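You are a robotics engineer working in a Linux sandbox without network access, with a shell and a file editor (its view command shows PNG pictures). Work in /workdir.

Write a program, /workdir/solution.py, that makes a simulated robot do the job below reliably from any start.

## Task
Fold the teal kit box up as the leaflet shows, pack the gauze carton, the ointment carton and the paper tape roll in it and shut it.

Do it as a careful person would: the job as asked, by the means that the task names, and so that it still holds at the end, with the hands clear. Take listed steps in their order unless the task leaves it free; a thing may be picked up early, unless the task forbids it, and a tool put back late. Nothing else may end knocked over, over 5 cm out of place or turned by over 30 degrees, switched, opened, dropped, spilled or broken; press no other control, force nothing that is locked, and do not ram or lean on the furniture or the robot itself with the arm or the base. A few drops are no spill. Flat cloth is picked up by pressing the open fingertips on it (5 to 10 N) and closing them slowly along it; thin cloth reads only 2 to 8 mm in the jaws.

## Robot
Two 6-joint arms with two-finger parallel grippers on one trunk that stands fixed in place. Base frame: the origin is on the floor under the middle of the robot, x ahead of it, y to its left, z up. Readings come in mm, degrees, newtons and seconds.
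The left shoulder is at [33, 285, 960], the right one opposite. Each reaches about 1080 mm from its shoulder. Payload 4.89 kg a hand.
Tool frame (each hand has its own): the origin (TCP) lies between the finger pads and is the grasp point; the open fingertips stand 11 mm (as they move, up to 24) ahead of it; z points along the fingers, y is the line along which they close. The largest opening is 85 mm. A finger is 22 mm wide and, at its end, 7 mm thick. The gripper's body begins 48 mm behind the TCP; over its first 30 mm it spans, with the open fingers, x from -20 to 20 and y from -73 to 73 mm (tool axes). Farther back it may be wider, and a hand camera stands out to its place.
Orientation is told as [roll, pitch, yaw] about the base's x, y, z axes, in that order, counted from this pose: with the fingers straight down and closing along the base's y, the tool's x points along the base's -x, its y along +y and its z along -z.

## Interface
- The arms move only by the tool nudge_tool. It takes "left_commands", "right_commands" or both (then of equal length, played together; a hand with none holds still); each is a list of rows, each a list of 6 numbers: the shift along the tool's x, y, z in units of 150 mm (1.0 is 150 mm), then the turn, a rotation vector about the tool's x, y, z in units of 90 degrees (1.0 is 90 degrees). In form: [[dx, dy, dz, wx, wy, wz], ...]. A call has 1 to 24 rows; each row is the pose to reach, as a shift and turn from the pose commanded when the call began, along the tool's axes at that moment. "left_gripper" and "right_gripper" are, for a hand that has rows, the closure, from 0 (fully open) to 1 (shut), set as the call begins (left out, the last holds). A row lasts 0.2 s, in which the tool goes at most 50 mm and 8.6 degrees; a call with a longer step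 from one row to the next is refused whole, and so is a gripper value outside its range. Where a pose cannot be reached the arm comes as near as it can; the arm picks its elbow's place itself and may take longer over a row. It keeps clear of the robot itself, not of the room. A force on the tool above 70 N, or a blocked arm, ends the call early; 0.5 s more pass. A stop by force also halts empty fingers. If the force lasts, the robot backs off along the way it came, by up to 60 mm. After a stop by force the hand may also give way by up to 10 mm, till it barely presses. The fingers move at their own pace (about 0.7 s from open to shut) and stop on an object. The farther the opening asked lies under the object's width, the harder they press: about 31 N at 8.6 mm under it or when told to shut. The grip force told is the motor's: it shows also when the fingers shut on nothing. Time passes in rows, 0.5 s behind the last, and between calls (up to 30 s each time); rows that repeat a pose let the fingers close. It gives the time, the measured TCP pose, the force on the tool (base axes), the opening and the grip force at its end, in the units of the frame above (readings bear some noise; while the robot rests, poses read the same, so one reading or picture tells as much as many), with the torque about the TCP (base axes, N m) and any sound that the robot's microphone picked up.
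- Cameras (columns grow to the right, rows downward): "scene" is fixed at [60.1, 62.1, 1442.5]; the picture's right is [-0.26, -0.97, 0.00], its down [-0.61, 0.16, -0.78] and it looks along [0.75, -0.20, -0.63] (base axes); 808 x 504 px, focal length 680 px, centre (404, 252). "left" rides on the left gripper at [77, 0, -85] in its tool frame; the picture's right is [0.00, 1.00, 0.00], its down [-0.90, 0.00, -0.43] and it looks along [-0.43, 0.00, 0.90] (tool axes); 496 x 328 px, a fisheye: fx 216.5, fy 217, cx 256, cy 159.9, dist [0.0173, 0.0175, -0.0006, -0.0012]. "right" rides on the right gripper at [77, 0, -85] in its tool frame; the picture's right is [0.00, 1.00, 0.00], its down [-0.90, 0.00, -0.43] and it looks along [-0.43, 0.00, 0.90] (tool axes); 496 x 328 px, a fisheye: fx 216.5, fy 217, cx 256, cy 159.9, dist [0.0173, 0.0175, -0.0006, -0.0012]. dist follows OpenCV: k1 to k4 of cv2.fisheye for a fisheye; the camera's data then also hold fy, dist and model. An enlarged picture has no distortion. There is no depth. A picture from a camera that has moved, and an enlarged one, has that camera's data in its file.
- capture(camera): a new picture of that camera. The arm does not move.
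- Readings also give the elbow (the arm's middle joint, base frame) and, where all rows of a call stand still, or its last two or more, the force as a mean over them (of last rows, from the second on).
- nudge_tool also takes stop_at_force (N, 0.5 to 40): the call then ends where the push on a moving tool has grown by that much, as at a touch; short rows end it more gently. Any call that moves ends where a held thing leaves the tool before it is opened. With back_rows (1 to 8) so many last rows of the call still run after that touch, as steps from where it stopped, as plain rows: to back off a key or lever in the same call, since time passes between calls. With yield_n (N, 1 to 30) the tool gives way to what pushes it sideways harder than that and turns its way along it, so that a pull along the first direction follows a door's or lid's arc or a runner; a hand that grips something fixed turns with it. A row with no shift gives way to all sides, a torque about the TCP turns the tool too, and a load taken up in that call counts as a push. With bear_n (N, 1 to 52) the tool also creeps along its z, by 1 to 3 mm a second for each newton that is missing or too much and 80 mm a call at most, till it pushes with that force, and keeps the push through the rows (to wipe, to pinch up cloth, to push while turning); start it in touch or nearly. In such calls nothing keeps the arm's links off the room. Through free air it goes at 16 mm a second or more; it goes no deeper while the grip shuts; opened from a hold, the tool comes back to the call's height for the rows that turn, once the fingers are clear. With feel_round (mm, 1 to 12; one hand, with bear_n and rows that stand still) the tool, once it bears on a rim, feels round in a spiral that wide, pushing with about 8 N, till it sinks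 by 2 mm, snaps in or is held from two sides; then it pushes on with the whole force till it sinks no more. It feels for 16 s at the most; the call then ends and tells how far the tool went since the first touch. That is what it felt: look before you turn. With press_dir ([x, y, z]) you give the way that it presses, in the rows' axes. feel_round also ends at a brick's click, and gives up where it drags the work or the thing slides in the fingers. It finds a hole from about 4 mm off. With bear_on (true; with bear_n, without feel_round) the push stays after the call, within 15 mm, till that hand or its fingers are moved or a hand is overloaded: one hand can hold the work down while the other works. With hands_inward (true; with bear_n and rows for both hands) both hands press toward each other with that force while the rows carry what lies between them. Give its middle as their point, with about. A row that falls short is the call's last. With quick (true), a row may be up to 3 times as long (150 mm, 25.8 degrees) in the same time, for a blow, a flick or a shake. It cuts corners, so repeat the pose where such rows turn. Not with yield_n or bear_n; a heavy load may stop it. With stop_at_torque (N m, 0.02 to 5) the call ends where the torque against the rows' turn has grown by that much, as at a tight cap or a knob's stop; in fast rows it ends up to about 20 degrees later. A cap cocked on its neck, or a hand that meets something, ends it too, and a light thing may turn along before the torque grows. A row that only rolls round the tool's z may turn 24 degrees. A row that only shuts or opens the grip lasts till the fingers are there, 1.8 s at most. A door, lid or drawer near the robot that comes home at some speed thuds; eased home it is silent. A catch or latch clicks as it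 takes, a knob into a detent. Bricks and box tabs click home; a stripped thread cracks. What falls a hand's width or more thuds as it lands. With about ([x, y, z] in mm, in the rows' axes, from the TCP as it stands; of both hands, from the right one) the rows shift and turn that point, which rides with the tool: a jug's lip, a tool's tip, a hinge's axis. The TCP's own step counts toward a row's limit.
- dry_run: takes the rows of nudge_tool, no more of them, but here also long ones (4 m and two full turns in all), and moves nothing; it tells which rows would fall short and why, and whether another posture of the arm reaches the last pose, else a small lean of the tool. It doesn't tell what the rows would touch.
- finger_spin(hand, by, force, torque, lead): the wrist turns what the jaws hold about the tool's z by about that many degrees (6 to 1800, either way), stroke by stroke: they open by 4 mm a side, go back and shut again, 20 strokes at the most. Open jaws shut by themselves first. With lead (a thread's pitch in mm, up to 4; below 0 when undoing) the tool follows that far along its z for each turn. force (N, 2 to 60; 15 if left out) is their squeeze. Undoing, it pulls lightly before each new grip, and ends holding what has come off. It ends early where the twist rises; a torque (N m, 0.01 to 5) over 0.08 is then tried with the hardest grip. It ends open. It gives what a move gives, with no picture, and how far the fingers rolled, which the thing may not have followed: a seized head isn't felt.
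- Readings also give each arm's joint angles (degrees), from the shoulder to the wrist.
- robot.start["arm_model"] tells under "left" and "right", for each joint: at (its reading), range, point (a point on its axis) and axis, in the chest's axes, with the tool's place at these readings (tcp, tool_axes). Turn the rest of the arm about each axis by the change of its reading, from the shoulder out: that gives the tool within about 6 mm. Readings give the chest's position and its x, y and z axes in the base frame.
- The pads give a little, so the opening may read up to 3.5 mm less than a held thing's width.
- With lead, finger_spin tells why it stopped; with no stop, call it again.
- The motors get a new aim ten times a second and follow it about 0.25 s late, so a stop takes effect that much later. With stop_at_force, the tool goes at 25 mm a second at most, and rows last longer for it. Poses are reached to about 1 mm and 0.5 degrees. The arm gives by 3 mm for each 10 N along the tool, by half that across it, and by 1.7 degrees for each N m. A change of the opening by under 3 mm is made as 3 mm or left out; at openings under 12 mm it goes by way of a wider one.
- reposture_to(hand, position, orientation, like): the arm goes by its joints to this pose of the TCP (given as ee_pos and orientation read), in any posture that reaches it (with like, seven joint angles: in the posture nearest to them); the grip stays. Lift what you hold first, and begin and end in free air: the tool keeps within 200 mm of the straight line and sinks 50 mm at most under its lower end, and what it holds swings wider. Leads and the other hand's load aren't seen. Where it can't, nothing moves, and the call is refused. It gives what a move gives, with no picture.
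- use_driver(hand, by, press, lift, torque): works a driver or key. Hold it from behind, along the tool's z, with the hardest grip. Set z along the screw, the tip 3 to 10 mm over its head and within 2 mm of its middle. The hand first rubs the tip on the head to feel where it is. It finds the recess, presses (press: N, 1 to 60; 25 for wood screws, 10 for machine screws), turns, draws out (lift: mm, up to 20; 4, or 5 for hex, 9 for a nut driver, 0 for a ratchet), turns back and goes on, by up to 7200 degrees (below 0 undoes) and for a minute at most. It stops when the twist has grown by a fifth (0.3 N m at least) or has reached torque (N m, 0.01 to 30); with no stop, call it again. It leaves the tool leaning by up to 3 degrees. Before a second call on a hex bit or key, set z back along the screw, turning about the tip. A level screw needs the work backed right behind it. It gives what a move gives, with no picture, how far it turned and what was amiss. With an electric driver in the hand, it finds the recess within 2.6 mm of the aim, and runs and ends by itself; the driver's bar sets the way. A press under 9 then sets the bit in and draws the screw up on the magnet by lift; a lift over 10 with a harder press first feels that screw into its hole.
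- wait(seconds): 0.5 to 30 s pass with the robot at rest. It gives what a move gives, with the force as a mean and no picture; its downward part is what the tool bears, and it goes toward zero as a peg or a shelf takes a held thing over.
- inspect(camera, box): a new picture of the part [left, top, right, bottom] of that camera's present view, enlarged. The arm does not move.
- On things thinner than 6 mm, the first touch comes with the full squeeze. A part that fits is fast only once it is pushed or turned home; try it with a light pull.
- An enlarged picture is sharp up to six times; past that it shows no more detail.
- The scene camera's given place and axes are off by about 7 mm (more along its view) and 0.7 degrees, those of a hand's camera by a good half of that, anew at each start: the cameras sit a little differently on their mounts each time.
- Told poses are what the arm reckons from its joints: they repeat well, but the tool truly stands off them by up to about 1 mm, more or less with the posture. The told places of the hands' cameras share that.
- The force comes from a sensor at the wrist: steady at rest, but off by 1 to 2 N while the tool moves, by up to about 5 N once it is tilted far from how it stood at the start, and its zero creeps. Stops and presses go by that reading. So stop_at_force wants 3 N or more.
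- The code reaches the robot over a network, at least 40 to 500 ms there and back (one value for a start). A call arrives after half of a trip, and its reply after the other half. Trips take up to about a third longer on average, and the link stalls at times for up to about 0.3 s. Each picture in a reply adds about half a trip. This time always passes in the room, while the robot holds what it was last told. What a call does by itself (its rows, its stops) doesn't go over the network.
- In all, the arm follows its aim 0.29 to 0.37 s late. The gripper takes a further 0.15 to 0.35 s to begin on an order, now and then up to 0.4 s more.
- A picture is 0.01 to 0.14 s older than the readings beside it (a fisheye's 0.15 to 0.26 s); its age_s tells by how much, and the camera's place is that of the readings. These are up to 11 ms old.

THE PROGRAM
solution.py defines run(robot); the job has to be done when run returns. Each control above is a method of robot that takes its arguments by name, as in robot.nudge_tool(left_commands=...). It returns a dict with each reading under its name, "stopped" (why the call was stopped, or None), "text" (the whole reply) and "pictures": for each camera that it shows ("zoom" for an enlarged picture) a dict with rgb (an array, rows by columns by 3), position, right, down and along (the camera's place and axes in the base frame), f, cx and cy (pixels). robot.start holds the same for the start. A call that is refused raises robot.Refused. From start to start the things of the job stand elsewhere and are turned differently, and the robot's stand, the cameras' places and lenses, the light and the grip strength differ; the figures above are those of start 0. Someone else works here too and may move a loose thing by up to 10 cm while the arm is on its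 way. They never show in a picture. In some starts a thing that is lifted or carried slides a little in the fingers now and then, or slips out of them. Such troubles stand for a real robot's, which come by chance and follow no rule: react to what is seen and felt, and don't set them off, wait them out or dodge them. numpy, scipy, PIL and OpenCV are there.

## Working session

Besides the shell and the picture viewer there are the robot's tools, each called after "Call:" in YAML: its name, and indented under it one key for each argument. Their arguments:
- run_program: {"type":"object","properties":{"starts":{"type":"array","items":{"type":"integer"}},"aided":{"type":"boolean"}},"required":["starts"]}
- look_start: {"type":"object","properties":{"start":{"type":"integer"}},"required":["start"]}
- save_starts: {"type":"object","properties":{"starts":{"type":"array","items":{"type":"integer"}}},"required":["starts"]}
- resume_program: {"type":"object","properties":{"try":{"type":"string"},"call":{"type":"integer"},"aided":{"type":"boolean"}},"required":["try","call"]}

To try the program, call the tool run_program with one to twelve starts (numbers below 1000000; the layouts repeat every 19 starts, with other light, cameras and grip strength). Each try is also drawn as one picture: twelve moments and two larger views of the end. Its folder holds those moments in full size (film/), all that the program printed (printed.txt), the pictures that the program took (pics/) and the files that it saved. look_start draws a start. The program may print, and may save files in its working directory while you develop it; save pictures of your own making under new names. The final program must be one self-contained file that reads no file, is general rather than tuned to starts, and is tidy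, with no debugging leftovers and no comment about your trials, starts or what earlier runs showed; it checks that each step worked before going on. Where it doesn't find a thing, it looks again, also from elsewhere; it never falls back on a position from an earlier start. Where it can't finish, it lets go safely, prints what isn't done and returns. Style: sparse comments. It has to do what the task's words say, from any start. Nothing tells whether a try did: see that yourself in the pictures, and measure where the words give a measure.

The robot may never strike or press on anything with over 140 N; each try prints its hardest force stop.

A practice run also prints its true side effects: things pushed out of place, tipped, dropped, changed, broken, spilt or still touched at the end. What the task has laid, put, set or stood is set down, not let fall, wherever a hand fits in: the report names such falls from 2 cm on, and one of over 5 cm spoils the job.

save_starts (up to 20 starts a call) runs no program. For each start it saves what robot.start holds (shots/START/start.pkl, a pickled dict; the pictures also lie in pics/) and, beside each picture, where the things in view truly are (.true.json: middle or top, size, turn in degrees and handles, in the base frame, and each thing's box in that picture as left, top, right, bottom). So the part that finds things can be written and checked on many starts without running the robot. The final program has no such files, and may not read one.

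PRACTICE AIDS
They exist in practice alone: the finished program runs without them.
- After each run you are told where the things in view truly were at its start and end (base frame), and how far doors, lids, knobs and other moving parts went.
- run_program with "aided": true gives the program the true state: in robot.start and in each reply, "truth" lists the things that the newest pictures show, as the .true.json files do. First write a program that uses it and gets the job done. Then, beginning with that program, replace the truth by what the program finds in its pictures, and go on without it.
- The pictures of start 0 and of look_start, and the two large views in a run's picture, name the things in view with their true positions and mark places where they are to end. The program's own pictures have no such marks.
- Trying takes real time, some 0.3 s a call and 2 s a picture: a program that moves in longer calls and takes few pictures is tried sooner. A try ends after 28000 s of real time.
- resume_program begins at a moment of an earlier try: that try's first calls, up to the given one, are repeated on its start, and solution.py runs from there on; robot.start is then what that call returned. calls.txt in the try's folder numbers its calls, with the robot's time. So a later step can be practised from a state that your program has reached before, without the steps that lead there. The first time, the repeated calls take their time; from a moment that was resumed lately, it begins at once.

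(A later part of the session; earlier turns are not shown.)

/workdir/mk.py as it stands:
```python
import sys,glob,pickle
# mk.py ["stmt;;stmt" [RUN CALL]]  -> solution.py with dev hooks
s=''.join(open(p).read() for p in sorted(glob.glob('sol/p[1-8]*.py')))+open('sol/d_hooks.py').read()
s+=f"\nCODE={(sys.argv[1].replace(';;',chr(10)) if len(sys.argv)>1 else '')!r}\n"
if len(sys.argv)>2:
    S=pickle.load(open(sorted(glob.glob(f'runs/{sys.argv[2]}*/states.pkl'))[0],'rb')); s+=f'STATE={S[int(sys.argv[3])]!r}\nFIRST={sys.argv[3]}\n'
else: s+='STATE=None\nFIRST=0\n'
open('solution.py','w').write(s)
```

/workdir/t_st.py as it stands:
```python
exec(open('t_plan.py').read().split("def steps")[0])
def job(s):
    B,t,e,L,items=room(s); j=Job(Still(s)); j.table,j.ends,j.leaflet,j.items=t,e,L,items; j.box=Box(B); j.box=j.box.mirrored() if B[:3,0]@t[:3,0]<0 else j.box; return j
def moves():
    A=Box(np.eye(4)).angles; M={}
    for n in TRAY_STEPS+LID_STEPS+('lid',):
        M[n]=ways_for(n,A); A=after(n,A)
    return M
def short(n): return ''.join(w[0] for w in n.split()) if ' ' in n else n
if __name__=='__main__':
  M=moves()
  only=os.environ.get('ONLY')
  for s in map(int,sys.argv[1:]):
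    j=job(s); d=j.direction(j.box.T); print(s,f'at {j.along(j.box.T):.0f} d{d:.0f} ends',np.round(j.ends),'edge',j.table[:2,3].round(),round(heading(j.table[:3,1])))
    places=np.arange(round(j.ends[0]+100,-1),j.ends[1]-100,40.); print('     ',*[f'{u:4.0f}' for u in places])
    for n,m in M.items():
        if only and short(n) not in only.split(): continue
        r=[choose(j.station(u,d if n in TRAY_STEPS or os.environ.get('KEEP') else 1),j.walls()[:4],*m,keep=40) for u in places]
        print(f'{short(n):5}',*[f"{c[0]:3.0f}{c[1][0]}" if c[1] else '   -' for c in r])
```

View /workdir/runs/074_start119/film.png

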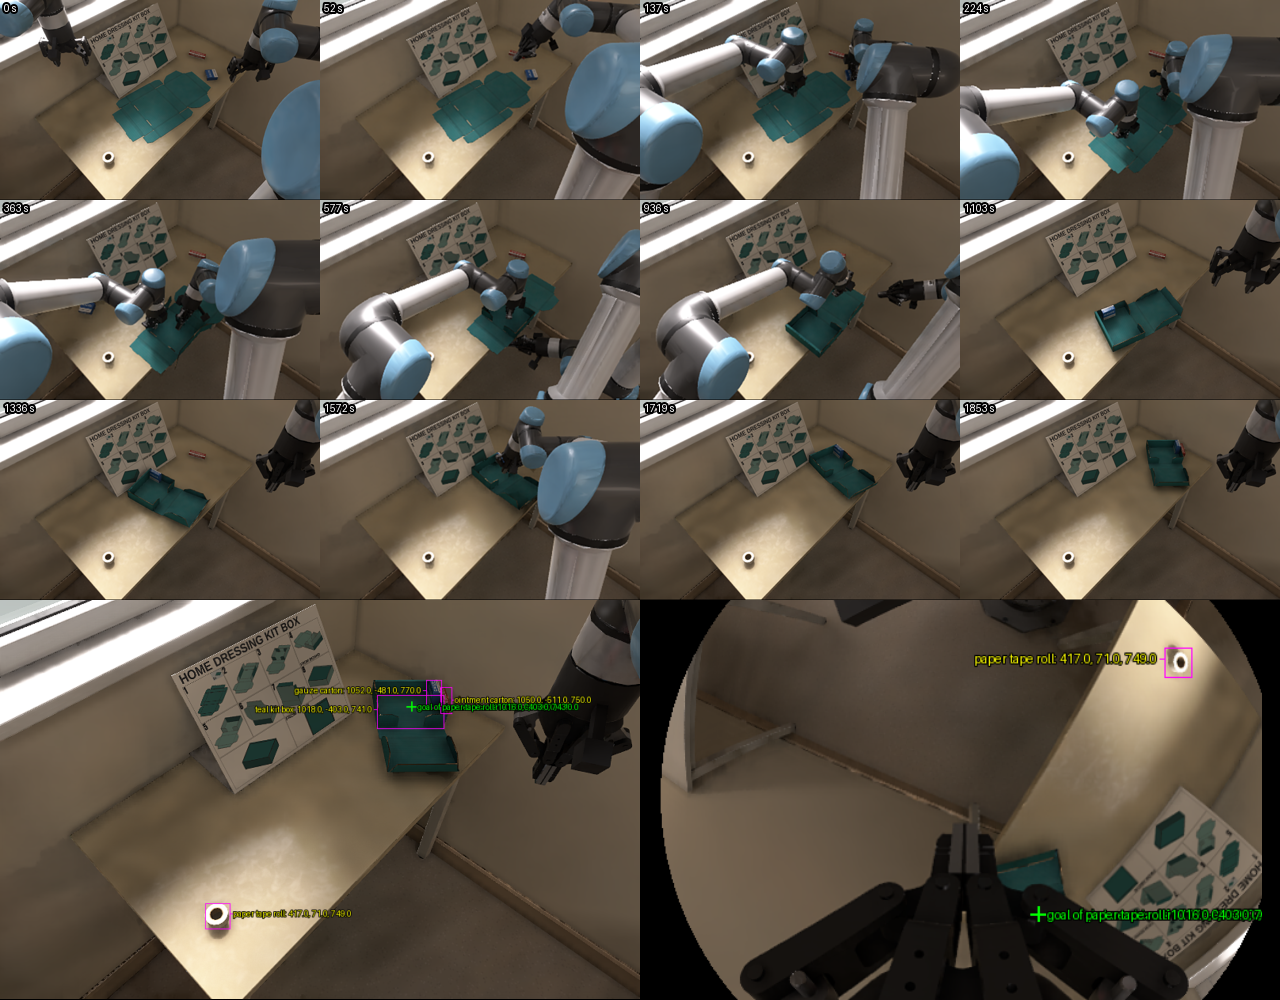

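View /workdir/runs/074_start121/film.png

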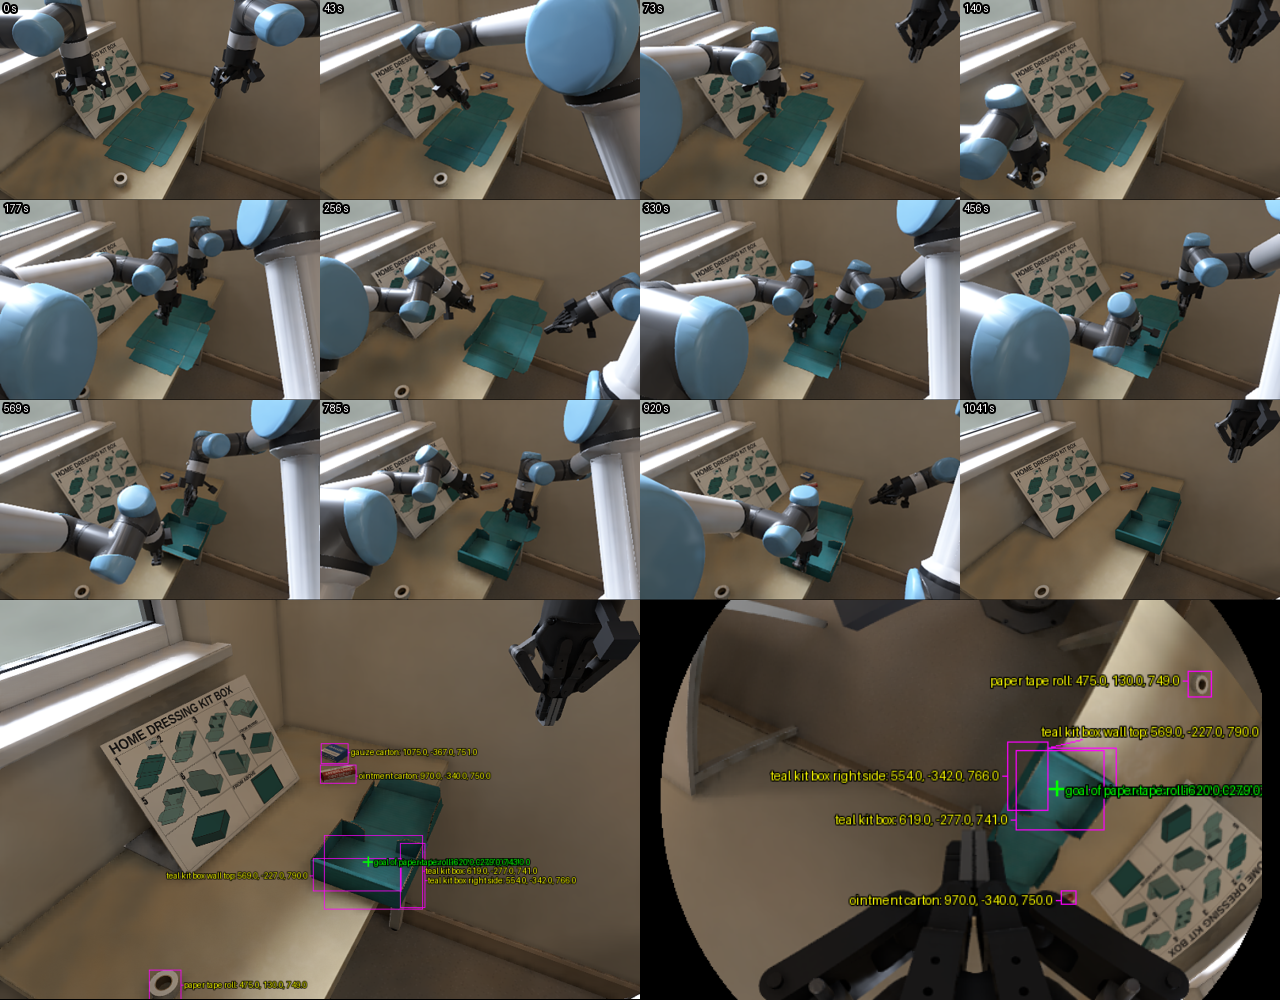

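```bash
cd /workdir && export OMP_NUM_THREADS=1; python mk.py; ls runs/074_start119/pics | sed -n '1,3p;400,403p'; sed -n 1,252p sol/p3_view.py | sed -n 1,95p
```

```text
000_left.json
000_left.png
000_right.json
590_zoom.png
594_zoom.json
594_zoom.png
595_zoom.json
# ---------------------------------------------------------------- pictures

class View:
    """A picture with its camera. Mount is the frame in which that camera's error is constant;
    balls (x, y, z, radius) cover the robot."""

    def __init__(self, camera, picture, mount, errors, balls):
        self.camera, self.errors = camera, errors
        self.rgb = cv2.GaussianBlur(picture['rgb'].astype(np.float32), (0, 0), 0.8)
        self.told = frame(np.column_stack([picture[k] for k in ('right', 'down', 'along')]), picture['position'])
        self.mount = frame(mount, picture['position'])
        self.focal = np.array([picture['f'], picture.get('fy', picture['f'])])
        self.centre = np.array([picture['cx'], picture['cy']]) - 0.5
        self.fisheye = picture['dist'] if picture.get('model') == 'fisheye' else None
        self.size = np.array(self.rgb.shape[1::-1])
        self.pixels = np.stack(np.meshgrid(*(np.arange(1.5, n, 4) for n in self.size)), -1)
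        self.clear = ~self.covered(balls)

    def covered(self, balls):
        """A coarse mask of what these balls hide."""
        offsets = balls[:, :3] - self.eye()
        sines = balls[:, 3] / np.linalg.norm(offsets, axis=1)
        outside = sines < 0.7
        return (self.rays(self.pixels) @ unit(offsets[outside]).T > np.sqrt(1 - sines[outside] ** 2)).any(-1)

    def pose(self, error=None):
        error = self.errors[self.camera] if error is None else error
        return self.mount @ frame(rot(error[3:6]), error[:3]) @ np.linalg.inv(self.mount) @ self.told

    def eye(self):
        return self.pose()[:3, 3]

    def project(self, points, error=None):
        T = self.pose(error)
        P = (np.asarray(points, float) - T[:3, 3]) @ T[:3, :3]
        if self.fisheye is None:
            return self.centre + self.focal * P[..., :2] / np.maximum(P[..., 2:], 1)
        off = np.arctan2(np.hypot(P[..., :1], P[..., 1:2]), P[..., 2:])
        return self.centre + self.focal * unit(P[..., :2]) * off * np.polyval([*self.fisheye[::-1], 1], off ** 2)

    def rays(self, pixels):
        m = (pixels - self.centre) / self.focal
        if self.fisheye is None:
            rays = np.concatenate([m, np.ones_like(m[..., :1])], -1)
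        else:
            off = radius = np.linalg.norm(m, axis=-1, keepdims=True)
            for _ in range(4):
                off = radius / np.polyval([*self.fisheye[::-1], 1], off ** 2)
            rays = np.concatenate([unit(m) * np.sin(off), np.cos(off)], -1)
        return unit(rays) @ self.pose()[:3, :3].T

    def on_plane(self, pixels, height):
        rays, eye = self.rays(pixels), self.eye()
        return eye + rays * (height - eye[2]) / np.minimum(rays[..., 2:], -1e-3)

    def inside(self, pixels):
        inside = ((pixels > 3) & (pixels < self.size - 4)).all(-1)
        if self.fisheye is not None:
            inside &= np.linalg.norm(pixels - self.centre, axis=-1) < 1.08 * self.focal[0]
        return inside

    def shows(self, pixels):
        cells = (np.clip(pixels, 0, self.size - 4) // 4).astype(int)
        return self.inside(pixels) & self.clear[cells[..., 1], cells[..., 0]]

    def sample(self, points):
        """The colours at points of the room; NaN where they are out of sight."""
        pixels = self.project(points)
        return np.where(self.shows(pixels)[..., None], self.colours(pixels), np.nan)

    def colours(self, pixels):
        flat = pixels.reshape(-1, 2).astype(np.float32)
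        rows = np.resize(flat, (len(flat) // 1024 + 1, 1024, 2))
        found = cv2.remap(self.rgb, rows, None, cv2.INTER_LINEAR).reshape(-1, 3)[:len(flat)]
        return found.reshape(pixels.shape[:-1] + (3,))


def tealness(rgb):
    r, g, b = np.moveaxis(rgb, -1, 0)
    return (g - r - 1.5 * np.maximum(b - 1.2 * g, 0)) / (g + r + 25)


def rim_samples():
    """Points along the panels' outlines: panel index, place, outward direction, and whether it is a cut."""
    rows = []
    for index, panel in enumerate(PANELS.values()):
        for a, b, normal in zip(panel.corners, panel.ends, panel.normals):
            count = int(np.linalg.norm(b - a) / 5)
            for t in (np.arange(1, count) / count):
                p = a + t * (b - a)
                on_tab = NAMES[index] == 'inner' and normal[1] < -0.9 and 31 < abs(p[0]) < 70
                if not on_tab:
                    rows.append((index, p, normal, not any(o.holds(p + 0.5 * normal) for o in PANELS.values())))
    return [np.array(column) for column in zip(*rows)]
```

Call:
run_program:
  starts: [119,121,112,120]
  aided: true

```text
start 119: the program ran to its end; ended at 1241 s after 585 calls; force stops 0; side effects: none; picture: runs/075_start119/film.png
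truly, at the start (base frame, mm): teal kit box middle [658.0, -114.0, 741.0], turned -145.0 degrees; gauze carton middle [851.0, -414.0, 751.0], turned 4.0 degrees; teal kit box inside top [659.0, -116.0, 743.0], turned -145.0 degrees; ointment carton middle [1011.0, -365.0, 750.0], turned -116.0 degrees; paper tape roll middle [417.0, 71.0, 749.0], turned -15.0 degrees; teal kit box right lid wing middle [683.0, -334.0, 741.0], turned to 0.0 degrees (shut 90.0, open 0.0); teal kit box right back ear middle [619.0, -261.0, 741.0], turned to 0.0 degrees (shut 90.0, open 0.0); teal kit box left front ear middle [695.0, 34.0, 741.0], turned to -0.0 degrees (shut 90.0, open 0.0); teal kit box lid middle [768.0, -271.0, 741.0], turned to 0.0 degrees (shut 90.0, open 0.0); teal kit box inner wall middle [570.0, 11.0, 741.0], turned to 0.0 degrees (shut 90.0, open 0.0); teal kit box lid flap middle [819.0, -343.0, 741.0], turned to 0.0 degrees (shut 90.0, open 0.0); teal kit box wall top middle [586.0, -12.0, 741.0], turned to -0.0 degrees (shut 90.0, open 0.0); teal kit box right side middle [563.0, -181.0, 741.0], turned to 0.0 degrees (shut 90.0, open 0.0); teal kit box front wall middle [601.0, -34.0, 741.0], turned to -0.0 degrees (shut 90.0, open 0.0); teal kit box back wall middle [714.0, -195.0, 741.0], turned to -0.0 degrees (shut 90.0, open 0.0); teal kit box left side middle [752.0, -48.0, 741.0], turned to 0.0 degrees (shut 90.0, open 0.0)
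truly, at the end (base frame, mm): teal kit box middle [585.0, -134.0, 741.0], turned -139.0 degrees; gauze carton middle [596.0, -101.0, 754.0], turned -48.0 degrees; teal kit box inside top [586.0, -135.0, 743.0], turned -139.0 degrees; ointment carton middle [623.0, -165.0, 753.0], turned -138.0 degrees; paper tape roll middle [558.0, -146.0, 752.0], turned 26.0 degrees
truly, parts that move: teal kit box right lid wing turns from 90 (shut) to 0 (open) degrees: 0 at the start, 0 to 162.3 on the way, 96.9 at the end; teal kit box right back ear turns from 90 (shut) to 0 (open) degrees: 0 at the start, -46.6 to 153.2 on the way, 89.4 at the end; teal kit box left front ear turns from 90 (shut) to 0 (open) degrees: -0 at the start, -39.9 to 154.6 on the way, 89.6 at the end; teal kit box lid turns from 90 (shut) to 0 (open) degrees: 0 at the start, -2.6 to 92.6 on the way, 92.6 at the end; teal kit box inner wall turns from 90 (shut) to 0 (open) degrees: 0 at the start, -0.1 to 109.3 on the way, 95.1 at the end; teal kit box lid flap turns from 90 (shut) to 0 (open) degrees: 0 at the start, 0 to 109.8 on the way, 87 at the end; teal kit box wall top turns from 90 (shut) to 0 (open) degrees: -0 at the start, -0.1 to 97 on the way, 84 at the end; teal kit box right side turns from 90 (shut) to 0 (open) degrees: 0 at the start, 0 to 151.1 on the way, 89.9 at the end
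The box is folded, packed and shut.

start 121: the program ran to its end; ended at 1016 s after 492 calls; force stops 0; side effects: none; picture: runs/075_start121/film.png
truly, at the start (base frame, mm): teal kit box middle [678.0, -135.0, 741.0], turned -134.0 degrees; gauze carton middle [1075.0, -367.0, 751.0], turned -148.0 degrees; teal kit box inside top [679.0, -137.0, 743.0], turned -134.0 degrees; ointment carton middle [970.0, -340.0, 750.0], turned 92.0 degrees; paper tape roll middle [483.0, 8.0, 749.0], turned -152.0 degrees; teal kit box left front ear middle [687.0, 17.0, 741.0], turned to -0.0 degrees (shut 90.0, open 0.0); teal kit box inner wall middle [569.0, -29.0, 741.0], turned to 0.0 degrees (shut 90.0, open 0.0); teal kit box wall top middle [588.0, -48.0, 741.0], turned to -0.0 degrees (shut 90.0, open 0.0); teal kit box front wall middle [608.0, -67.0, 741.0], turned to -0.0 degrees (shut 90.0, open 0.0); teal kit box left side middle [759.0, -52.0, 741.0], turned to 0.0 degrees (shut 90.0, open 0.0); teal kit box right side middle [598.0, -219.0, 741.0], turned to 0.0 degrees (shut 90.0, open 0.0); teal kit box right back ear middle [668.0, -286.0, 741.0], turned to 0.0 degrees (shut 90.0, open 0.0); teal kit box right front ear middle [526.0, -149.0, 741.0], turned to -0.0 degrees (shut 90.0, open 0.0); leaflet middle [919.0, -18.0, 873.0], turned -48.0 degrees; teal kit box right lid wing middle [745.0, -346.0, 741.0], turned to 0.0 degrees (shut 90.0, open 0.0); teal kit box left back ear middle [829.0, -120.0, 741.0], turned to 0.0 degrees (shut 90.0, open 0.0)
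truly, at the end (base frame, mm): teal kit box middle [618.0, -276.0, 741.0], turned -135.0 degrees; gauze carton middle [1075.0, -367.0, 751.0], turned -148.0 degrees; teal kit box inside top [620.0, -278.0, 743.0], turned -135.0 degrees; ointment carton middle [970.0, -340.0, 750.0], turned 92.0 degrees; paper tape roll middle [474.0, 131.0, 749.0], turned 73.0 degrees; teal kit box right side middle [554.0, -341.0, 766.0], turned to 90.2 degrees (shut 90.0, open 0.0); teal kit box wall top middle [568.0, -226.0, 790.0], turned to 84.1 degrees (shut 90.0, open 0.0)
truly, parts that move: teal kit box left front ear turns from 90 (shut) to 0 (open) degrees: -0 at the start, -22.9 to 154.2 on the way, 89.6 at the end; teal kit box inner wall turns from 90 (shut) to 0 (open) degrees: 0 at the start, 0 to 108.9 on the way, 95 at the end; teal kit box wall top turns from 90 (shut) to 0 (open) degrees: -0 at the start, -0 to 98.8 on the way, 84.1 at the end; teal kit box front wall turns from 90 (shut) to 0 (open) degrees: -0 at the start, -0 to 90.6 on the way, 89.4 at the end; teal kit box left side turns from 90 (shut) to 0 (open) degrees: 0 at the start, 0 to 144.3 on the way, 88.9 at the end; teal kit box right side turns from 90 (shut) to 0 (open) degrees: 0 at the start, 0 to 150.5 on the way, 90.2 at the end; teal kit box right back ear turns from 90 (shut) to 0 (open) degrees: 0 at the start, -44.1 to 152.5 on the way, 90.6 at the end; teal kit box right front ear turns from 90 (shut) to 0 (open) degrees: -0 at the start, -44.1 to 153.4 on the way, 89.6 at the end
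A step has to be done again: the gauze carton is out of reach.
A step has to be done again: the gauze carton is out of reach.
A step has to be done again: the gauze carton is out of reach.
A step has to be done again: the gauze carton is out of reach.
A step has to be done again: the gauze carton is out of reach.
A step has to be done again: the gauze carton is out of reach.
Stopped: the gauze carton is out of reach. Not done: packing the gauze carton, packing the ointment carton, packing the paper tape roll, shutting the box.

start 112: the program ran to its end; ended at 1208 s after 540 calls; force stops 0; side effects: none; picture: runs/075_start112/film.png
truly, at the start (base frame, mm): teal kit box middle [722.0, -195.0, 741.0], turned -123.0 degrees; gauze carton middle [1120.0, -386.0, 751.0], turned -177.0 degrees; teal kit box inside top [723.0, -196.0, 743.0], turned -123.0 degrees; ointment carton middle [955.0, -519.0, 750.0], turned 169.0 degrees; paper tape roll middle [620.0, 247.0, 749.0], turned 79.0 degrees; teal kit box left front ear middle [702.0, -43.0, 741.0], turned to -0.0 degrees (shut 90.0, open 0.0); teal kit box inner wall middle [594.0, -111.0, 741.0], turned to 0.0 degrees (shut 90.0, open 0.0); teal kit box wall top middle [617.0, -126.0, 741.0], turned to -0.0 degrees (shut 90.0, open 0.0); teal kit box right front ear middle [575.0, -236.0, 741.0], turned to -0.0 degrees (shut 90.0, open 0.0); teal kit box front wall middle [640.0, -141.0, 741.0], turned to -0.0 degrees (shut 90.0, open 0.0); teal kit box right side middle [658.0, -291.0, 741.0], turned to 0.0 degrees (shut 90.0, open 0.0); teal kit box right back ear middle [740.0, -345.0, 741.0], turned to 0.0 degrees (shut 90.0, open 0.0); teal kit box left side middle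 [786.0, -98.0, 741.0], turned to 0.0 degrees (shut 90.0, open 0.0); leaflet middle [929.0, 42.0, 873.0], turned -48.0 degrees
truly, at the end (base frame, mm): teal kit box middle [558.0, -41.0, 741.0], turned -139.0 degrees; gauze carton middle [568.0, -6.0, 754.0], turned 131.0 degrees; teal kit box inside top [560.0, -43.0, 743.0], turned -139.0 degrees; paper tape roll middle [526.0, -57.0, 752.0], turned 90.0 degrees
truly, parts that move: teal kit box left front ear turns from 90 (shut) to 0 (open) degrees: -0 at the start, -46.1 to 153.4 on the way, 89.6 at the end; teal kit box inner wall turns from 90 (shut) to 0 (open) degrees: 0 at the start, -0.1 to 109.2 on the way, 93.9 at the end; teal kit box wall top turns from 90 (shut) to 0 (open) degrees: -0 at the start, -0 to 98.6 on the way, 85.2 at the end; teal kit box right front ear turns from 90 (shut) to 0 (open) degrees: -0 at the start, -50 to 155.1 on the way, 89.6 at the end; teal kit box front wall turns from 90 (shut) to 0 (open) degrees: -0 at the start, -0 to 90.7 on the way, 89.4 at the end; teal kit box right side turns from 90 (shut) to 0 (open) degrees: 0 at the start, 0 to 152.1 on the way, 90.5 at the end; teal kit box right back ear turns from 90 (shut) to 0 (open) degrees: 0 at the start, -49.9 to 154 on the way, 90.1 at the end; teal kit box left side turns from 90 (shut) to 0 (open) degrees: 0 at the start, 0 to 151 on the way, 90.3 at the end
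The box is folded, packed and shut.

start 120: the program ran to its end; ended at 1390 s after 536 calls; force stops 0; side effects: none; picture: runs/075_start120/film.png
truly, at the start (base frame, mm): teal kit box middle [658.0, 308.0, 741.0], turned -110.0 degrees; gauze carton middle [1040.0, 215.0, 751.0], turned 32.0 degrees; teal kit box inside top [660.0, 307.0, 743.0], turned -110.0 degrees; ointment carton middle [1008.0, 353.0, 750.0], turned 58.0 degrees; paper tape roll middle [430.0, 224.0, 749.0], turned -3.0 degrees; leaflet middle [749.0, 594.0, 873.0], turned 1.0 degrees; teal kit box left front ear middle [605.0, 451.0, 741.0], turned to -0.0 degrees (shut 90.0, open 0.0); teal kit box left side middle [699.0, 416.0, 741.0], turned to 0.0 degrees (shut 90.0, open 0.0); teal kit box front wall middle [566.0, 342.0, 741.0], turned to -0.0 degrees (shut 90.0, open 0.0); teal kit box wall top middle [541.0, 351.0, 741.0], turned to -0.0 degrees (shut 90.0, open 0.0); teal kit box inner wall middle [515.0, 361.0, 741.0], turned to 0.0 degrees (shut 90.0, open 0.0); teal kit box left back ear middle [790.0, 382.0, 741.0], turned to 0.0 degrees (shut 90.0, open 0.0); teal kit box right side middle [618.0, 199.0, 741.0], turned to 0.0 degrees (shut 90.0, open 0.0); teal kit box back wall middle [751.0, 273.0, 741.0], turned to -0.0 degrees (shut 90.0, open 0.0); teal kit box right back ear middle [710.0, 165.0, 741.0], turned to 0.0 degrees (shut 90.0, open 0.0); teal kit box right front ear middle [525.0, 234.0, 741.0], turned to -0.0 degrees (shut 90.0, open 0.0)
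truly, at the end (base frame, mm): teal kit box middle [562.0, 269.0, 741.0], turned -96.0 degrees; gauze carton middle [547.0, 301.0, 754.0], turned -6.0 degrees; teal kit box inside top [564.0, 268.0, 743.0], turned -96.0 degrees; ointment carton middle [607.0, 257.0, 753.0], turned -96.0 degrees; teal kit box wall top middle [492.0, 276.0, 790.0], turned to 85.6 degrees (shut 90.0, open 0.0); teal kit box lid flap middle [500.0, 275.0, 770.0], turned to 87.2 degrees (shut 90.0, open 0.0); teal kit box front wall middle [488.0, 276.0, 766.0], turned to 89.4 degrees (shut 90.0, open 0.0); teal kit box inner wall middle [495.0, 276.0, 766.0], turned to 93.5 degrees (shut 90.0, open 0.0); teal kit box left lid wing middle [575.0, 353.0, 772.0], turned to 96.5 degrees (shut 90.0, open 0.0); teal kit box lid middle [569.0, 268.0, 790.0], turned to 92.4 degrees (shut 90.0, open 0.0); teal kit box left side middle [572.0, 360.0, 766.0], turned to 89.4 degrees (shut 90.0, open 0.0)
truly, parts that move: teal kit box left front ear turns from 90 (shut) to 0 (open) degrees: -0 at the start, -27.9 to 152.4 on the way, 89.6 at the end; teal kit box left side turns from 90 (shut) to 0 (open) degrees: 0 at the start, 0 to 146.6 on the way, 89.4 at the end; teal kit box front wall turns from 90 (shut) to 0 (open) degrees: -0 at the start, -0 to 90.6 on the way, 89.4 at the end; teal kit box wall top turns from 90 (shut) to 0 (open) degrees: -0 at the start, -0 to 98.6 on the way, 85.6 at the end; teal kit box inner wall turns from 90 (shut) to 0 (open) degrees: 0 at the start, 0 to 108.9 on the way, 93.5 at the end; teal kit box left back ear turns from 90 (shut) to 0 (open) degrees: 0 at the start, -27.9 to 157.9 on the way, 93.8 at the end; teal kit box right side turns from 90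 (shut) to 0 (open) degrees: 0 at the start, 0 to 151 on the way, 90.3 at the end; teal kit box back wall turns from 90 (shut) to 0 (open) degrees: -0 at the start, -0 to 90.6 on the way, 87.4 at the end
The box is folded, packed and shut.
```

```bash
cd /workdir && awk 'NF>4' runs/074_start119/calls.txt | head; python - <<'EOF'
def seq(r):
    L=[l.split() for l in open(f'runs/{r}/calls.txt')]
    return [(int(l[0]),float(l[1]),l[3]) for l in L]
for r in ('074_start119','075_start119'):
    S=seq(r); out='';
    for n,t,c in S[:520]:
        if c=='wait': out+=f' W{n} '
        else: out+={'nudge_tool':'n','inspect':'i','capture':'c'}[c]
    import re
    out=re.sub(r'[ic]+','|',out); out=re.sub(r'n+',lambda m:str(len(m.group())),out)
    print(r,out,'\n')
EOF
grep -E "^#|TROUBLE|STOP|force" runs/075_start119/log.txt | tr '\n' ';' | cut -c1-1200; echo; head -8 runs/075_start119/log.txt | cut -c1-250; tail -22 runs/075_start121/log.txt | cut -c1-150 | head -12; grep room: runs/075_start121/log.txt
```

```text
074_start119 5|1|1|2|3|1|1|2|1|5|2|15|5|4|2|5|2|4|3|5 W113 4|3|7 W134 3|2|7 W153 3|3|7 W173 3|5|8 W196 3|2|8 W216 3|2|4|2|9|3|5|4|10|3|18|3|4|2|12|3|4 W356 2|3|5|5|5 W389 4|3|8 W411 3|2|8 W431 3|2|5|4|10|4|3|3|1|1|3|1|1|2|3|2 

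075_start119 5|1|1|2|3|1|1|2|1|5|2|17|4|5|2|5|2|4|3|5 W115 4|3|7 W136 3|2|7 W155 3|3|7 W175 3|4|7 W196 3|3|8 W217 3|2|5|2|9|3|4|4|10|3|18|3|4|2|9|5|5 W357 2|4|5|5|5 W391 4|3|8 W413 3|2|7 W432 3|4|8|5|5|5|2|11|5|2|3 

#32 plan_stations;#35 shift_item gauze carton;#63 drag;#78 drag;#91 drag;#103 fold far side 160;  STOP 118 stopped in row 3 (right hand): the held thing left the tool; the comma;#122 fold near side 157;#142 fold far front ear 156;#161 fold near front ear 156;#181 fold far back ear 156;#202 fold near back ear 156;#223 drag;#236 fold front 90;#253 drag;#266 fold top 97;#286 roll_over;#326 fold back 90;#343 lay_lid_flat;#362 carry;#377 fold far wing 172;  STOP 394 stopped in row 3 (right hand): the held thing left the tool; the comma;#398 lay_lid_flat;#398 fold near wing 169;#419 lay_lid_flat;#419 fold flap 112;#438 lay_lid_flat;#438 shift_item gauze carton;#467 carry;#483 shift_item ointment carton;#512 shift_item paper tape roll;#549 shut;#571 push_in;#583 let_go;# 585 end {'front': 89, 'top': 84, 'inner': 95, 'back': 87, 'lid': 93, 'flap': 87, 'ns': 90, 'nfe': 90, 'nbe': 89, 'nw': 97, 'fs': 90, 'ffe': 90, 'fbe': 89, 'fw': 99};

   plan l[0,0,3,0,0,0]
#32 plan_stations
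room: edge [ 556.1 -278.4  739.5] -44.8 ends [-448.  538.] leaflet [-349.   97.    0.] box [-189.  -44.    0.] {'g': [-112.0, 306.0], 'o': [-260.0, 383.0], 'p': [-151.0, -345.0]}
 32 gauze box 15,358,-32 err [ 0.7 -0.5] -1 z751 t0
 32 ointm box -145,408,29 err [0.3 1.1] 0 z750 t0
 32 paper box 90,-290,-35 err [0.6 1. ] 15 z749 t0
stations fs:-84 ns:-84 ffe:-84 nfe:-84 fbe:-84 nbe:-84 front:26 top:26 inner:26 back:26 fw:-84 nw:-84 flap:-84 lid:-84 d 1.0
 35 gauze box 14,357,-31 err [1.2 0.5] 0 z751 t0
#462 carry
   plan l[180,-15]
 467 see -46,13,0.1 err [1.5 0.8] 0.2 0.93/597 sd0.2
 475 see -46,58,0.2 err [1.8 0.1] 0.3 0.93/623 sd0.2
#475 shift_item gauze carton
#475 draw_near gauze carton
#475 shift_item gauze carton
#475 draw_near gauze carton
 TROUBLE 475 NoWay the gauze carton is out of reach in persist pack shift_item draw_near
 478 see -46,58,0.2 err [1.8 0.1] 0.3 0.93/623 sd0.2
#478 change_station lid
#478 carry
room: edge [ 577.5 -298.7  740. ] -44.9 ends [-747.  512.] leaflet [-347.   48.    0.] box [-187.  -44.    0.] {'g': [32.0, -624.0], 'o': [-249.0, 309.0], 'p': [-152.0, -283.0]}
```

```bash
cd /workdir && ls *.py | tr '\n' ' '; echo; ls runs/075_start121/pics | head -40 | tr '\n' ' '; cat runs/075_start121/pics/0$(ls runs/075_start121/pics | grep json | sed -n 4p | cut -c2-) | head -c 700; cat t_ov.py | head -30; ls shots | wc -l
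```

```text
arm.py dev.py ed.py fin.py final_067.py final_074.py geo.py kin.py ld.py lg.py lib0.py mk.py mont.py solution.py t_cal.py t_cal2.py t_dry.py t_e.py t_end.py t_fit.py t_head.py t_hist.py t_it.py t_ov.py t_plan.py t_res.py t_st.py t_sv.py t_un.py t_why.py t_x.py tb.py 
000_left.json 000_left.png 000_right.json 000_right.png 000_scene.json 000_scene.png 008_left.json 008_left.png 010_left.json 010_left.png 013_left.json 013_left.png 017_left.json 017_left.png 023_right.json 023_right.png 025_right.json 025_right.png 028_right.json 028_right.png 032_right.json 032_right.png 034_scene.json 034_scene.png 035_zoom.json 035_zoom.png 043_zoom.json 043_zoom.png 045_zoom.json 045_zoom.png 046_zoom.json 046_zoom.png 051_zoom.json 051_zoom.png 052_left.json 052_left.png 053_zoom.json 053_zoom.png 071_zoom.json 071_zoom.png {"position": [550.1, -151.3, 1101.9], "right": [0.434, -0.8644, 0.2536], "down": [-0.8912, -0.4532, -0.0196], "along": [0.132, -0.2175, -0.9671], "f": 216.5, "cx": 256.0, "cy": 159.9, "fy": 217.0, "dist": [0.0173, 0.0175, -0.0006, -0.0012], "model": "fisheye", "age_s": 0.189}exec(open('tb.py').read())
def load(f):
    V,T,A,TR=pickle.load(open(f,'rb')); out=[]
    for d in V:
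        v=View.__new__(View); v.__dict__.update(d); v.rgb=v.rgb.astype(np.float32); out.append(v)
    return out,Box(T,A),TR
def overlay(box,v,k=2):
    im=cv2.resize(255*(np.clip(v.rgb,0,255)/255)**.7,None,fx=k,fy=k,interpolation=cv2.INTER_CUBIC).astype(np.float32)
    m=cv2.resize(v.clear.astype(np.uint8),im.shape[1::-1],interpolation=cv2.INTER_NEAREST)==0; im[m]=im[m]*.7+[40,0,40]
    panels,flat,px,n=outline(box,v)
    if len(panels):
        size=np.median(np.linalg.norm(placed(box,panels,flat)-v.eye(),axis=1))/v.focal[0]
        f=np.isfinite(teal_ends(v,px,n,max(1.5/size,1.5)))
        for p,ok in zip(px,f): cv2.circle(im,tuple(((p+.5)*k).astype(int)),3,(255,255,0) if ok else (255,0,0),-1)
        cv2.putText(im,f'{v.camera} {f.sum()}/{len(f)}',(10,40),0,1.3,(255,255,255),2)
    return im
if __name__=='__main__':
    I=[]
    for a in sys.argv[2:]:
        V,b,TR=load(sorted(glob.glob(f'runs/{sys.argv[1]}*/v{a}.pkl'))[0]); b=fit_box(b,V,reaches=(10,6,3,2,1.5))[0]
        I+=[overlay(b,v) for v in V]
    sheet(I,3,620)
19
```

```bash
cd /workdir && cat tb.py; cat t_sv.py | head -40; export OMP_NUM_THREADS=1; python - <<'EOF'
import cv2,numpy as np
I=[cv2.resize(cv2.imread(f'runs/075_start121/pics/{n}.png'),(496,328)) for n in '000_scene 000_left 000_right 008_left 010_left 013_left 017_left 023_right 025_right 028_right 032_right 034_scene'.split()]
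cv2.imwrite('/tmp/a.png',cv2.resize(np.vstack([np.hstack(I[k:k+4]) for k in (0,4,8)]),None,fx=.75,fy=.75,interpolation=cv2.INTER_AREA))
EOF
```

```text
import pickle,json,time,sys,glob,os
for p in sorted(glob.glob('sol/p[1-8]*.py')):
    if 'survey' not in p: exec(compile(open(p).read(),p,'exec'))
np.set_printoptions(suppress=True,precision=1,linewidth=200)
class Still:
    def __init__(s,n): s.start=pickle.load(open(f'shots/{n}/start.pkl','rb'))
def truth(s):
    T={}
    for c in ('scene','left','right'):
        for t in json.load(open(f'shots/{s}/pics/000_{c}.true.json'))['things']: T[t['name']]=t
    return T
def sheet(I,cols,w,h=.64,name='/tmp/a.png'):
    I=[cv2.resize(np.clip(np.nan_to_num(i),0,255).astype(np.uint8),(w,int(w*h)),interpolation=cv2.INTER_AREA) for i in I]
    while len(I)%cols: I.append(I[0]*0)
    cv2.imwrite(name,np.vstack([np.hstack(I[k:k+cols]) for k in range(0,len(I),cols)])[:,:,::-1])
def first(s):
    f=f'/tmp/first{s}.pkl'
    rig=Rig(Still(s)); V=list(rig.first_view.values())
    if os.path.exists(f):
        T,E=pickle.load(open(f,'rb')); rig.errors.update(E); return rig,V,Box(T)
    b=search_box(Box(frame(p=teal_patch(V[0],740))),V,110,range(0,360,8))
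    b,sd=fit_box(b,V,reaches=(20,12,8,5,3,2),cameras=rig.errors,height=20)
    pickle.dump((b.T,rig.errors),open(f,'wb'))
    return rig,V,b
def restored(run,call=None):
    f=sorted(glob.glob(f'runs/{run}*/states.pkl'))[0]; S=pickle.load(open(f,'rb')); d=S[call or max(S)]; s=int(f.split('start')[1].split('/')[0].split('_')[0])%19
    j=Job(Still(s)); j.box=Box(np.array(d['T']),d['angles']); j.table=np.array(d['table']); j.ends=d['ends']; j.leaflet=np.array(d['leaflet'])
    j.items={k:None if v is None else np.array(v) for k,v in d['items'].items()}; j.rig.opening.update(d['opening']); j.rig.target={h:np.array(v) for h,v in d['target'].items()}; j.rig.aim=dict(j.rig.target)
    j.stations={k:np.array(T) for k,T in d['stations'].items()}; j.coming=[np.array(T) for T in d['coming']]; return j
exec(open('t_fit.py').read().split("if __name__")[0])
def survey(run):
    import glob
    V=[]
    for d in pickle.load(open(glob.glob(f'runs/{run}/views.pkl')[0],'rb')):
        v=View.__new__(View); v.__dict__=dict(d,rgb=d['rgb'].astype(np.float32)); V.append(v)
    return V
def sheet(I,cols,w,name='/tmp/a.png'):
    I=[cv2.resize(np.clip(i,0,255).astype(np.uint8),(w,int(w*.64)),interpolation=cv2.INTER_AREA) for i in I]
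    while len(I)%cols: I.append(I[0]*0)
    cv2.imwrite(name,np.vstack([np.hstack(I[k:k+cols]) for k in range(0,len(I),cols)])[:,:,::-1])
if __name__=='__main__':
    sheet([v.rgb for r in ('031_start0','031_start2') for v in survey(r)[3:10]],4,400)
```

View /tmp/a.png

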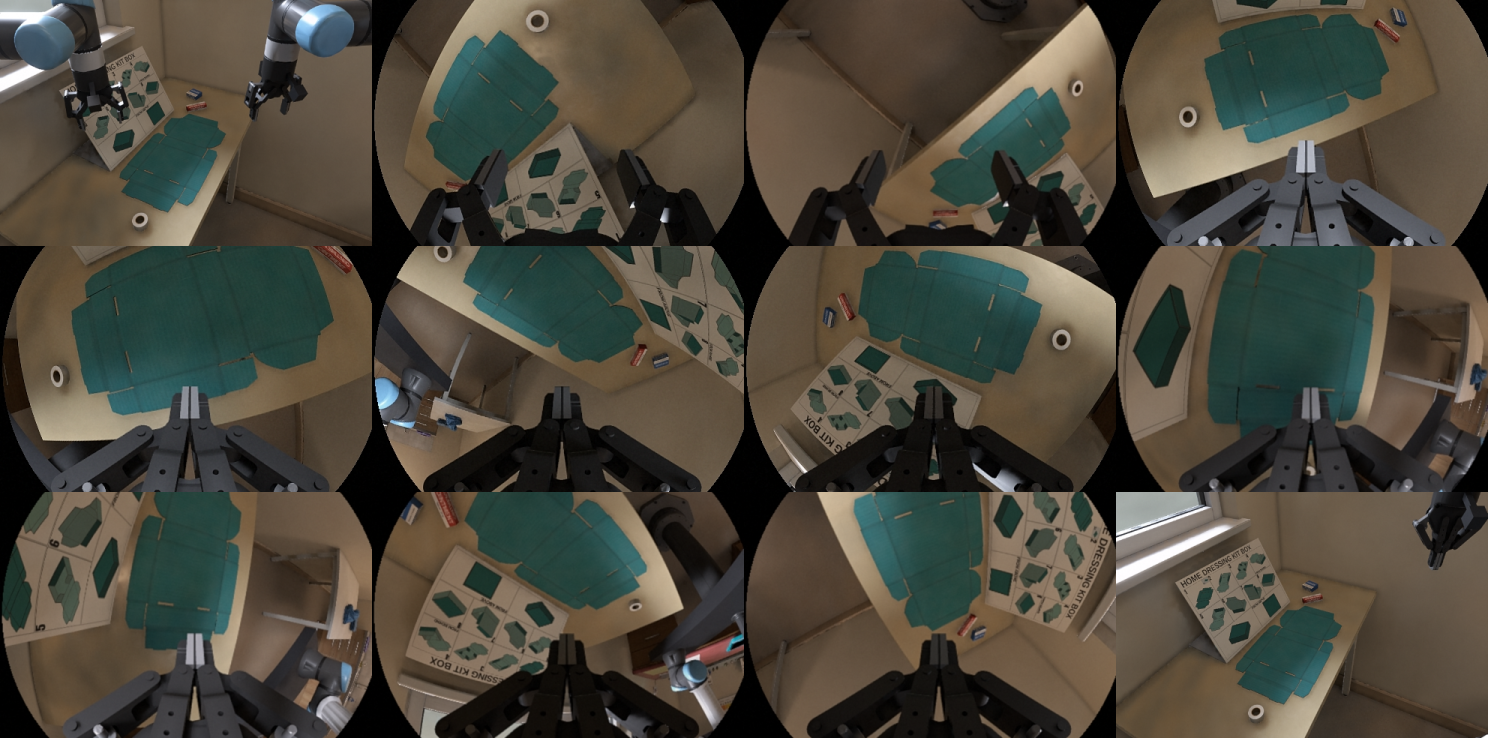

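```bash
cd /workdir && sed -n 1,45p t_dry.py | cut -c1-220; nproc; ls runs | grep -E "^0(6[2-9]|7)" | tr '\n' ' '; cat runs/075_start121/pics/035_zoom.json
```

```text
exec(open('t_st.py').read().rsplit("if __name__",1)[0])
import traceback
class Ghost:
    Refused=KeyError
    def __init__(s,n): s.start=pickle.load(open(f'shots/{n}/start.pkl','rb')); s.d={k:v for k,v in s.start.items() if k!='pictures'}; s.d['text']=''; s.job=None; s.n=0; s.rows=0; s.reset()
    def reset(s): s.least={}
    def wait(s,seconds): return s.d
    def nudge_tool(s,**k):
        s.n+=1; d=dict(s.d); d['stopped']=None; d['text']=''; arms={}; j=s.job
        for h in HANDS:
            P=j.rig.pose(h); rows=np.array(k[h+'_commands']); Q=np.array([P@frame(rot(r[3:]*90),r[:3]*150) for r in rows]); s.rows+=len(rows)/2
            if h+'_gripper' in k: d[h+'_grip_width']=85*(1-k[h+'_gripper'])
            d[h+'_ee_pos']=Q[-1][:3,3]; d[h+'_orientation']=Rotation.from_matrix(Q[-1][:3,:3]@DOWN).as_euler('xyz',degrees=True)
            a=arms[h]=Posture(h,Q,d[h+'_grip_width'],j.rig.load[h]); W=j.walls(); q=joints(h,Q)
            for n,v in (('leaf',a.room(W[3:4])),('wall',a.room(W[:3])),('own',a.own_room()),('q',np.minimum(q-JOINT_LOW,JOINT_HIGH-q))): s.least[n]=min(s.least.get(n,999),v.min())
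        s.least['arms']=min(s.least.get('arms',999),ball_gaps(arms['left'].balls,arms['left'].shy_radii,arms['right'].balls,arms['right'].shy_radii).min())
        s.d=d; return d
class Dry(Job):
    def __init__(s,n):
        g=Ghost(n); super().__init__(g); g.job=s; j=job(n); s.table,s.ends,s.leaflet,s.items,s.box=j.table,j.ends,j.leaflet,j.items,j.box
        s.rig.look=lambda *a:None; s.rig.squeeze=lambda h:10; s.log=[]
    def survey(s):
        for h in HANDS: s.rig.grip(h,0)
        k=0
        for h in HANDS: s.park([OTHER[h]]); k+=len(s.look_round(h,apply(s.box.T,55*Y),(400,400,400,260)))
        s.park(HANDS); s.log.append(f'views{k}')
    def locate(s,*a,**k): pass
    def sight(s,*a): pass
    def press(s,poses,force=15):
        s.rig.move({h:shifted(p,-5*Z) for h,p in poses.items()}); s.rig.heard+='click'*(force==18)*2; return dict.fromkeys(poses,5.)
    def note_trouble(s,e): s.log.append('TROUBLE '+str(e)[:40]+' '+'/'.join(f.name for f in traceback.extract_tb(e.__traceback__)[-3:]))
    def plan(s,*a,**k):
        P=Job.plan(s,*a,**k); s.log.append(P[0][0][0]) if V else 0; return P
    def shift_item(s,n,P,*a):
        Job.shift_item(s,n,P,*a); s.log.append('moved '+n[0]) if not a else 0
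V=os.environ.get('V')
if __name__=='__main__':
  for n in map(int,sys.argv[1:]):
    j=Dry(n); g=j.rig.robot; t0=time.process_time(); out=[]
    steps=[('prep',j.prepare)]+[(short(m),j.fold_panel,m) for m in STEPS[:-1]]+[(m[0].upper(),j.put_in,m) for m in SIZES]+[('close',j.close),('go',j.let_go)]
    for name,f,*a in steps:
        g.reset(); j.log=[]
        try:
            f(*a)
            if os.environ.get('BP') and name!='go': j.log.append(f'bp{len(j.better_pictures(apply(j.box.T,40*Y)))}')
2
062_start53 062_start54 062_start59 062_start62 062_start64 062_start66 063_start0 064_start46 064_start48 064_start49 064_start50 064_start51 064_start55 064_start56 064_start57 064_start60 064_start61 064_start63 064_start77 065_start55 066_start55 067_start100 067_start101 067_start102 067_start103 067_start104 067_start105 067_start106 067_start107 067_start108 067_start109 067_start110 067_start111 068_start55 069_start55 070_start55 071_start55 072_start55 073_start55 074_start112 074_start113 074_start114 074_start115 074_start116 074_start117 074_start118 074_start119 074_start120 074_start121 074_start122 074_start123 075_start112 075_start119 075_start120 075_start121 {"position": [28.2, 17.0, 1391.1], "right": [-0.309, -0.951, 0.0], "down": [-0.5688, 0.1848, -0.8014], "along": [0.7622, -0.2477, -0.5981], "f": 1238.2, "cx": 470.9, "cy": 71.4, "age_s": 0.089}
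```

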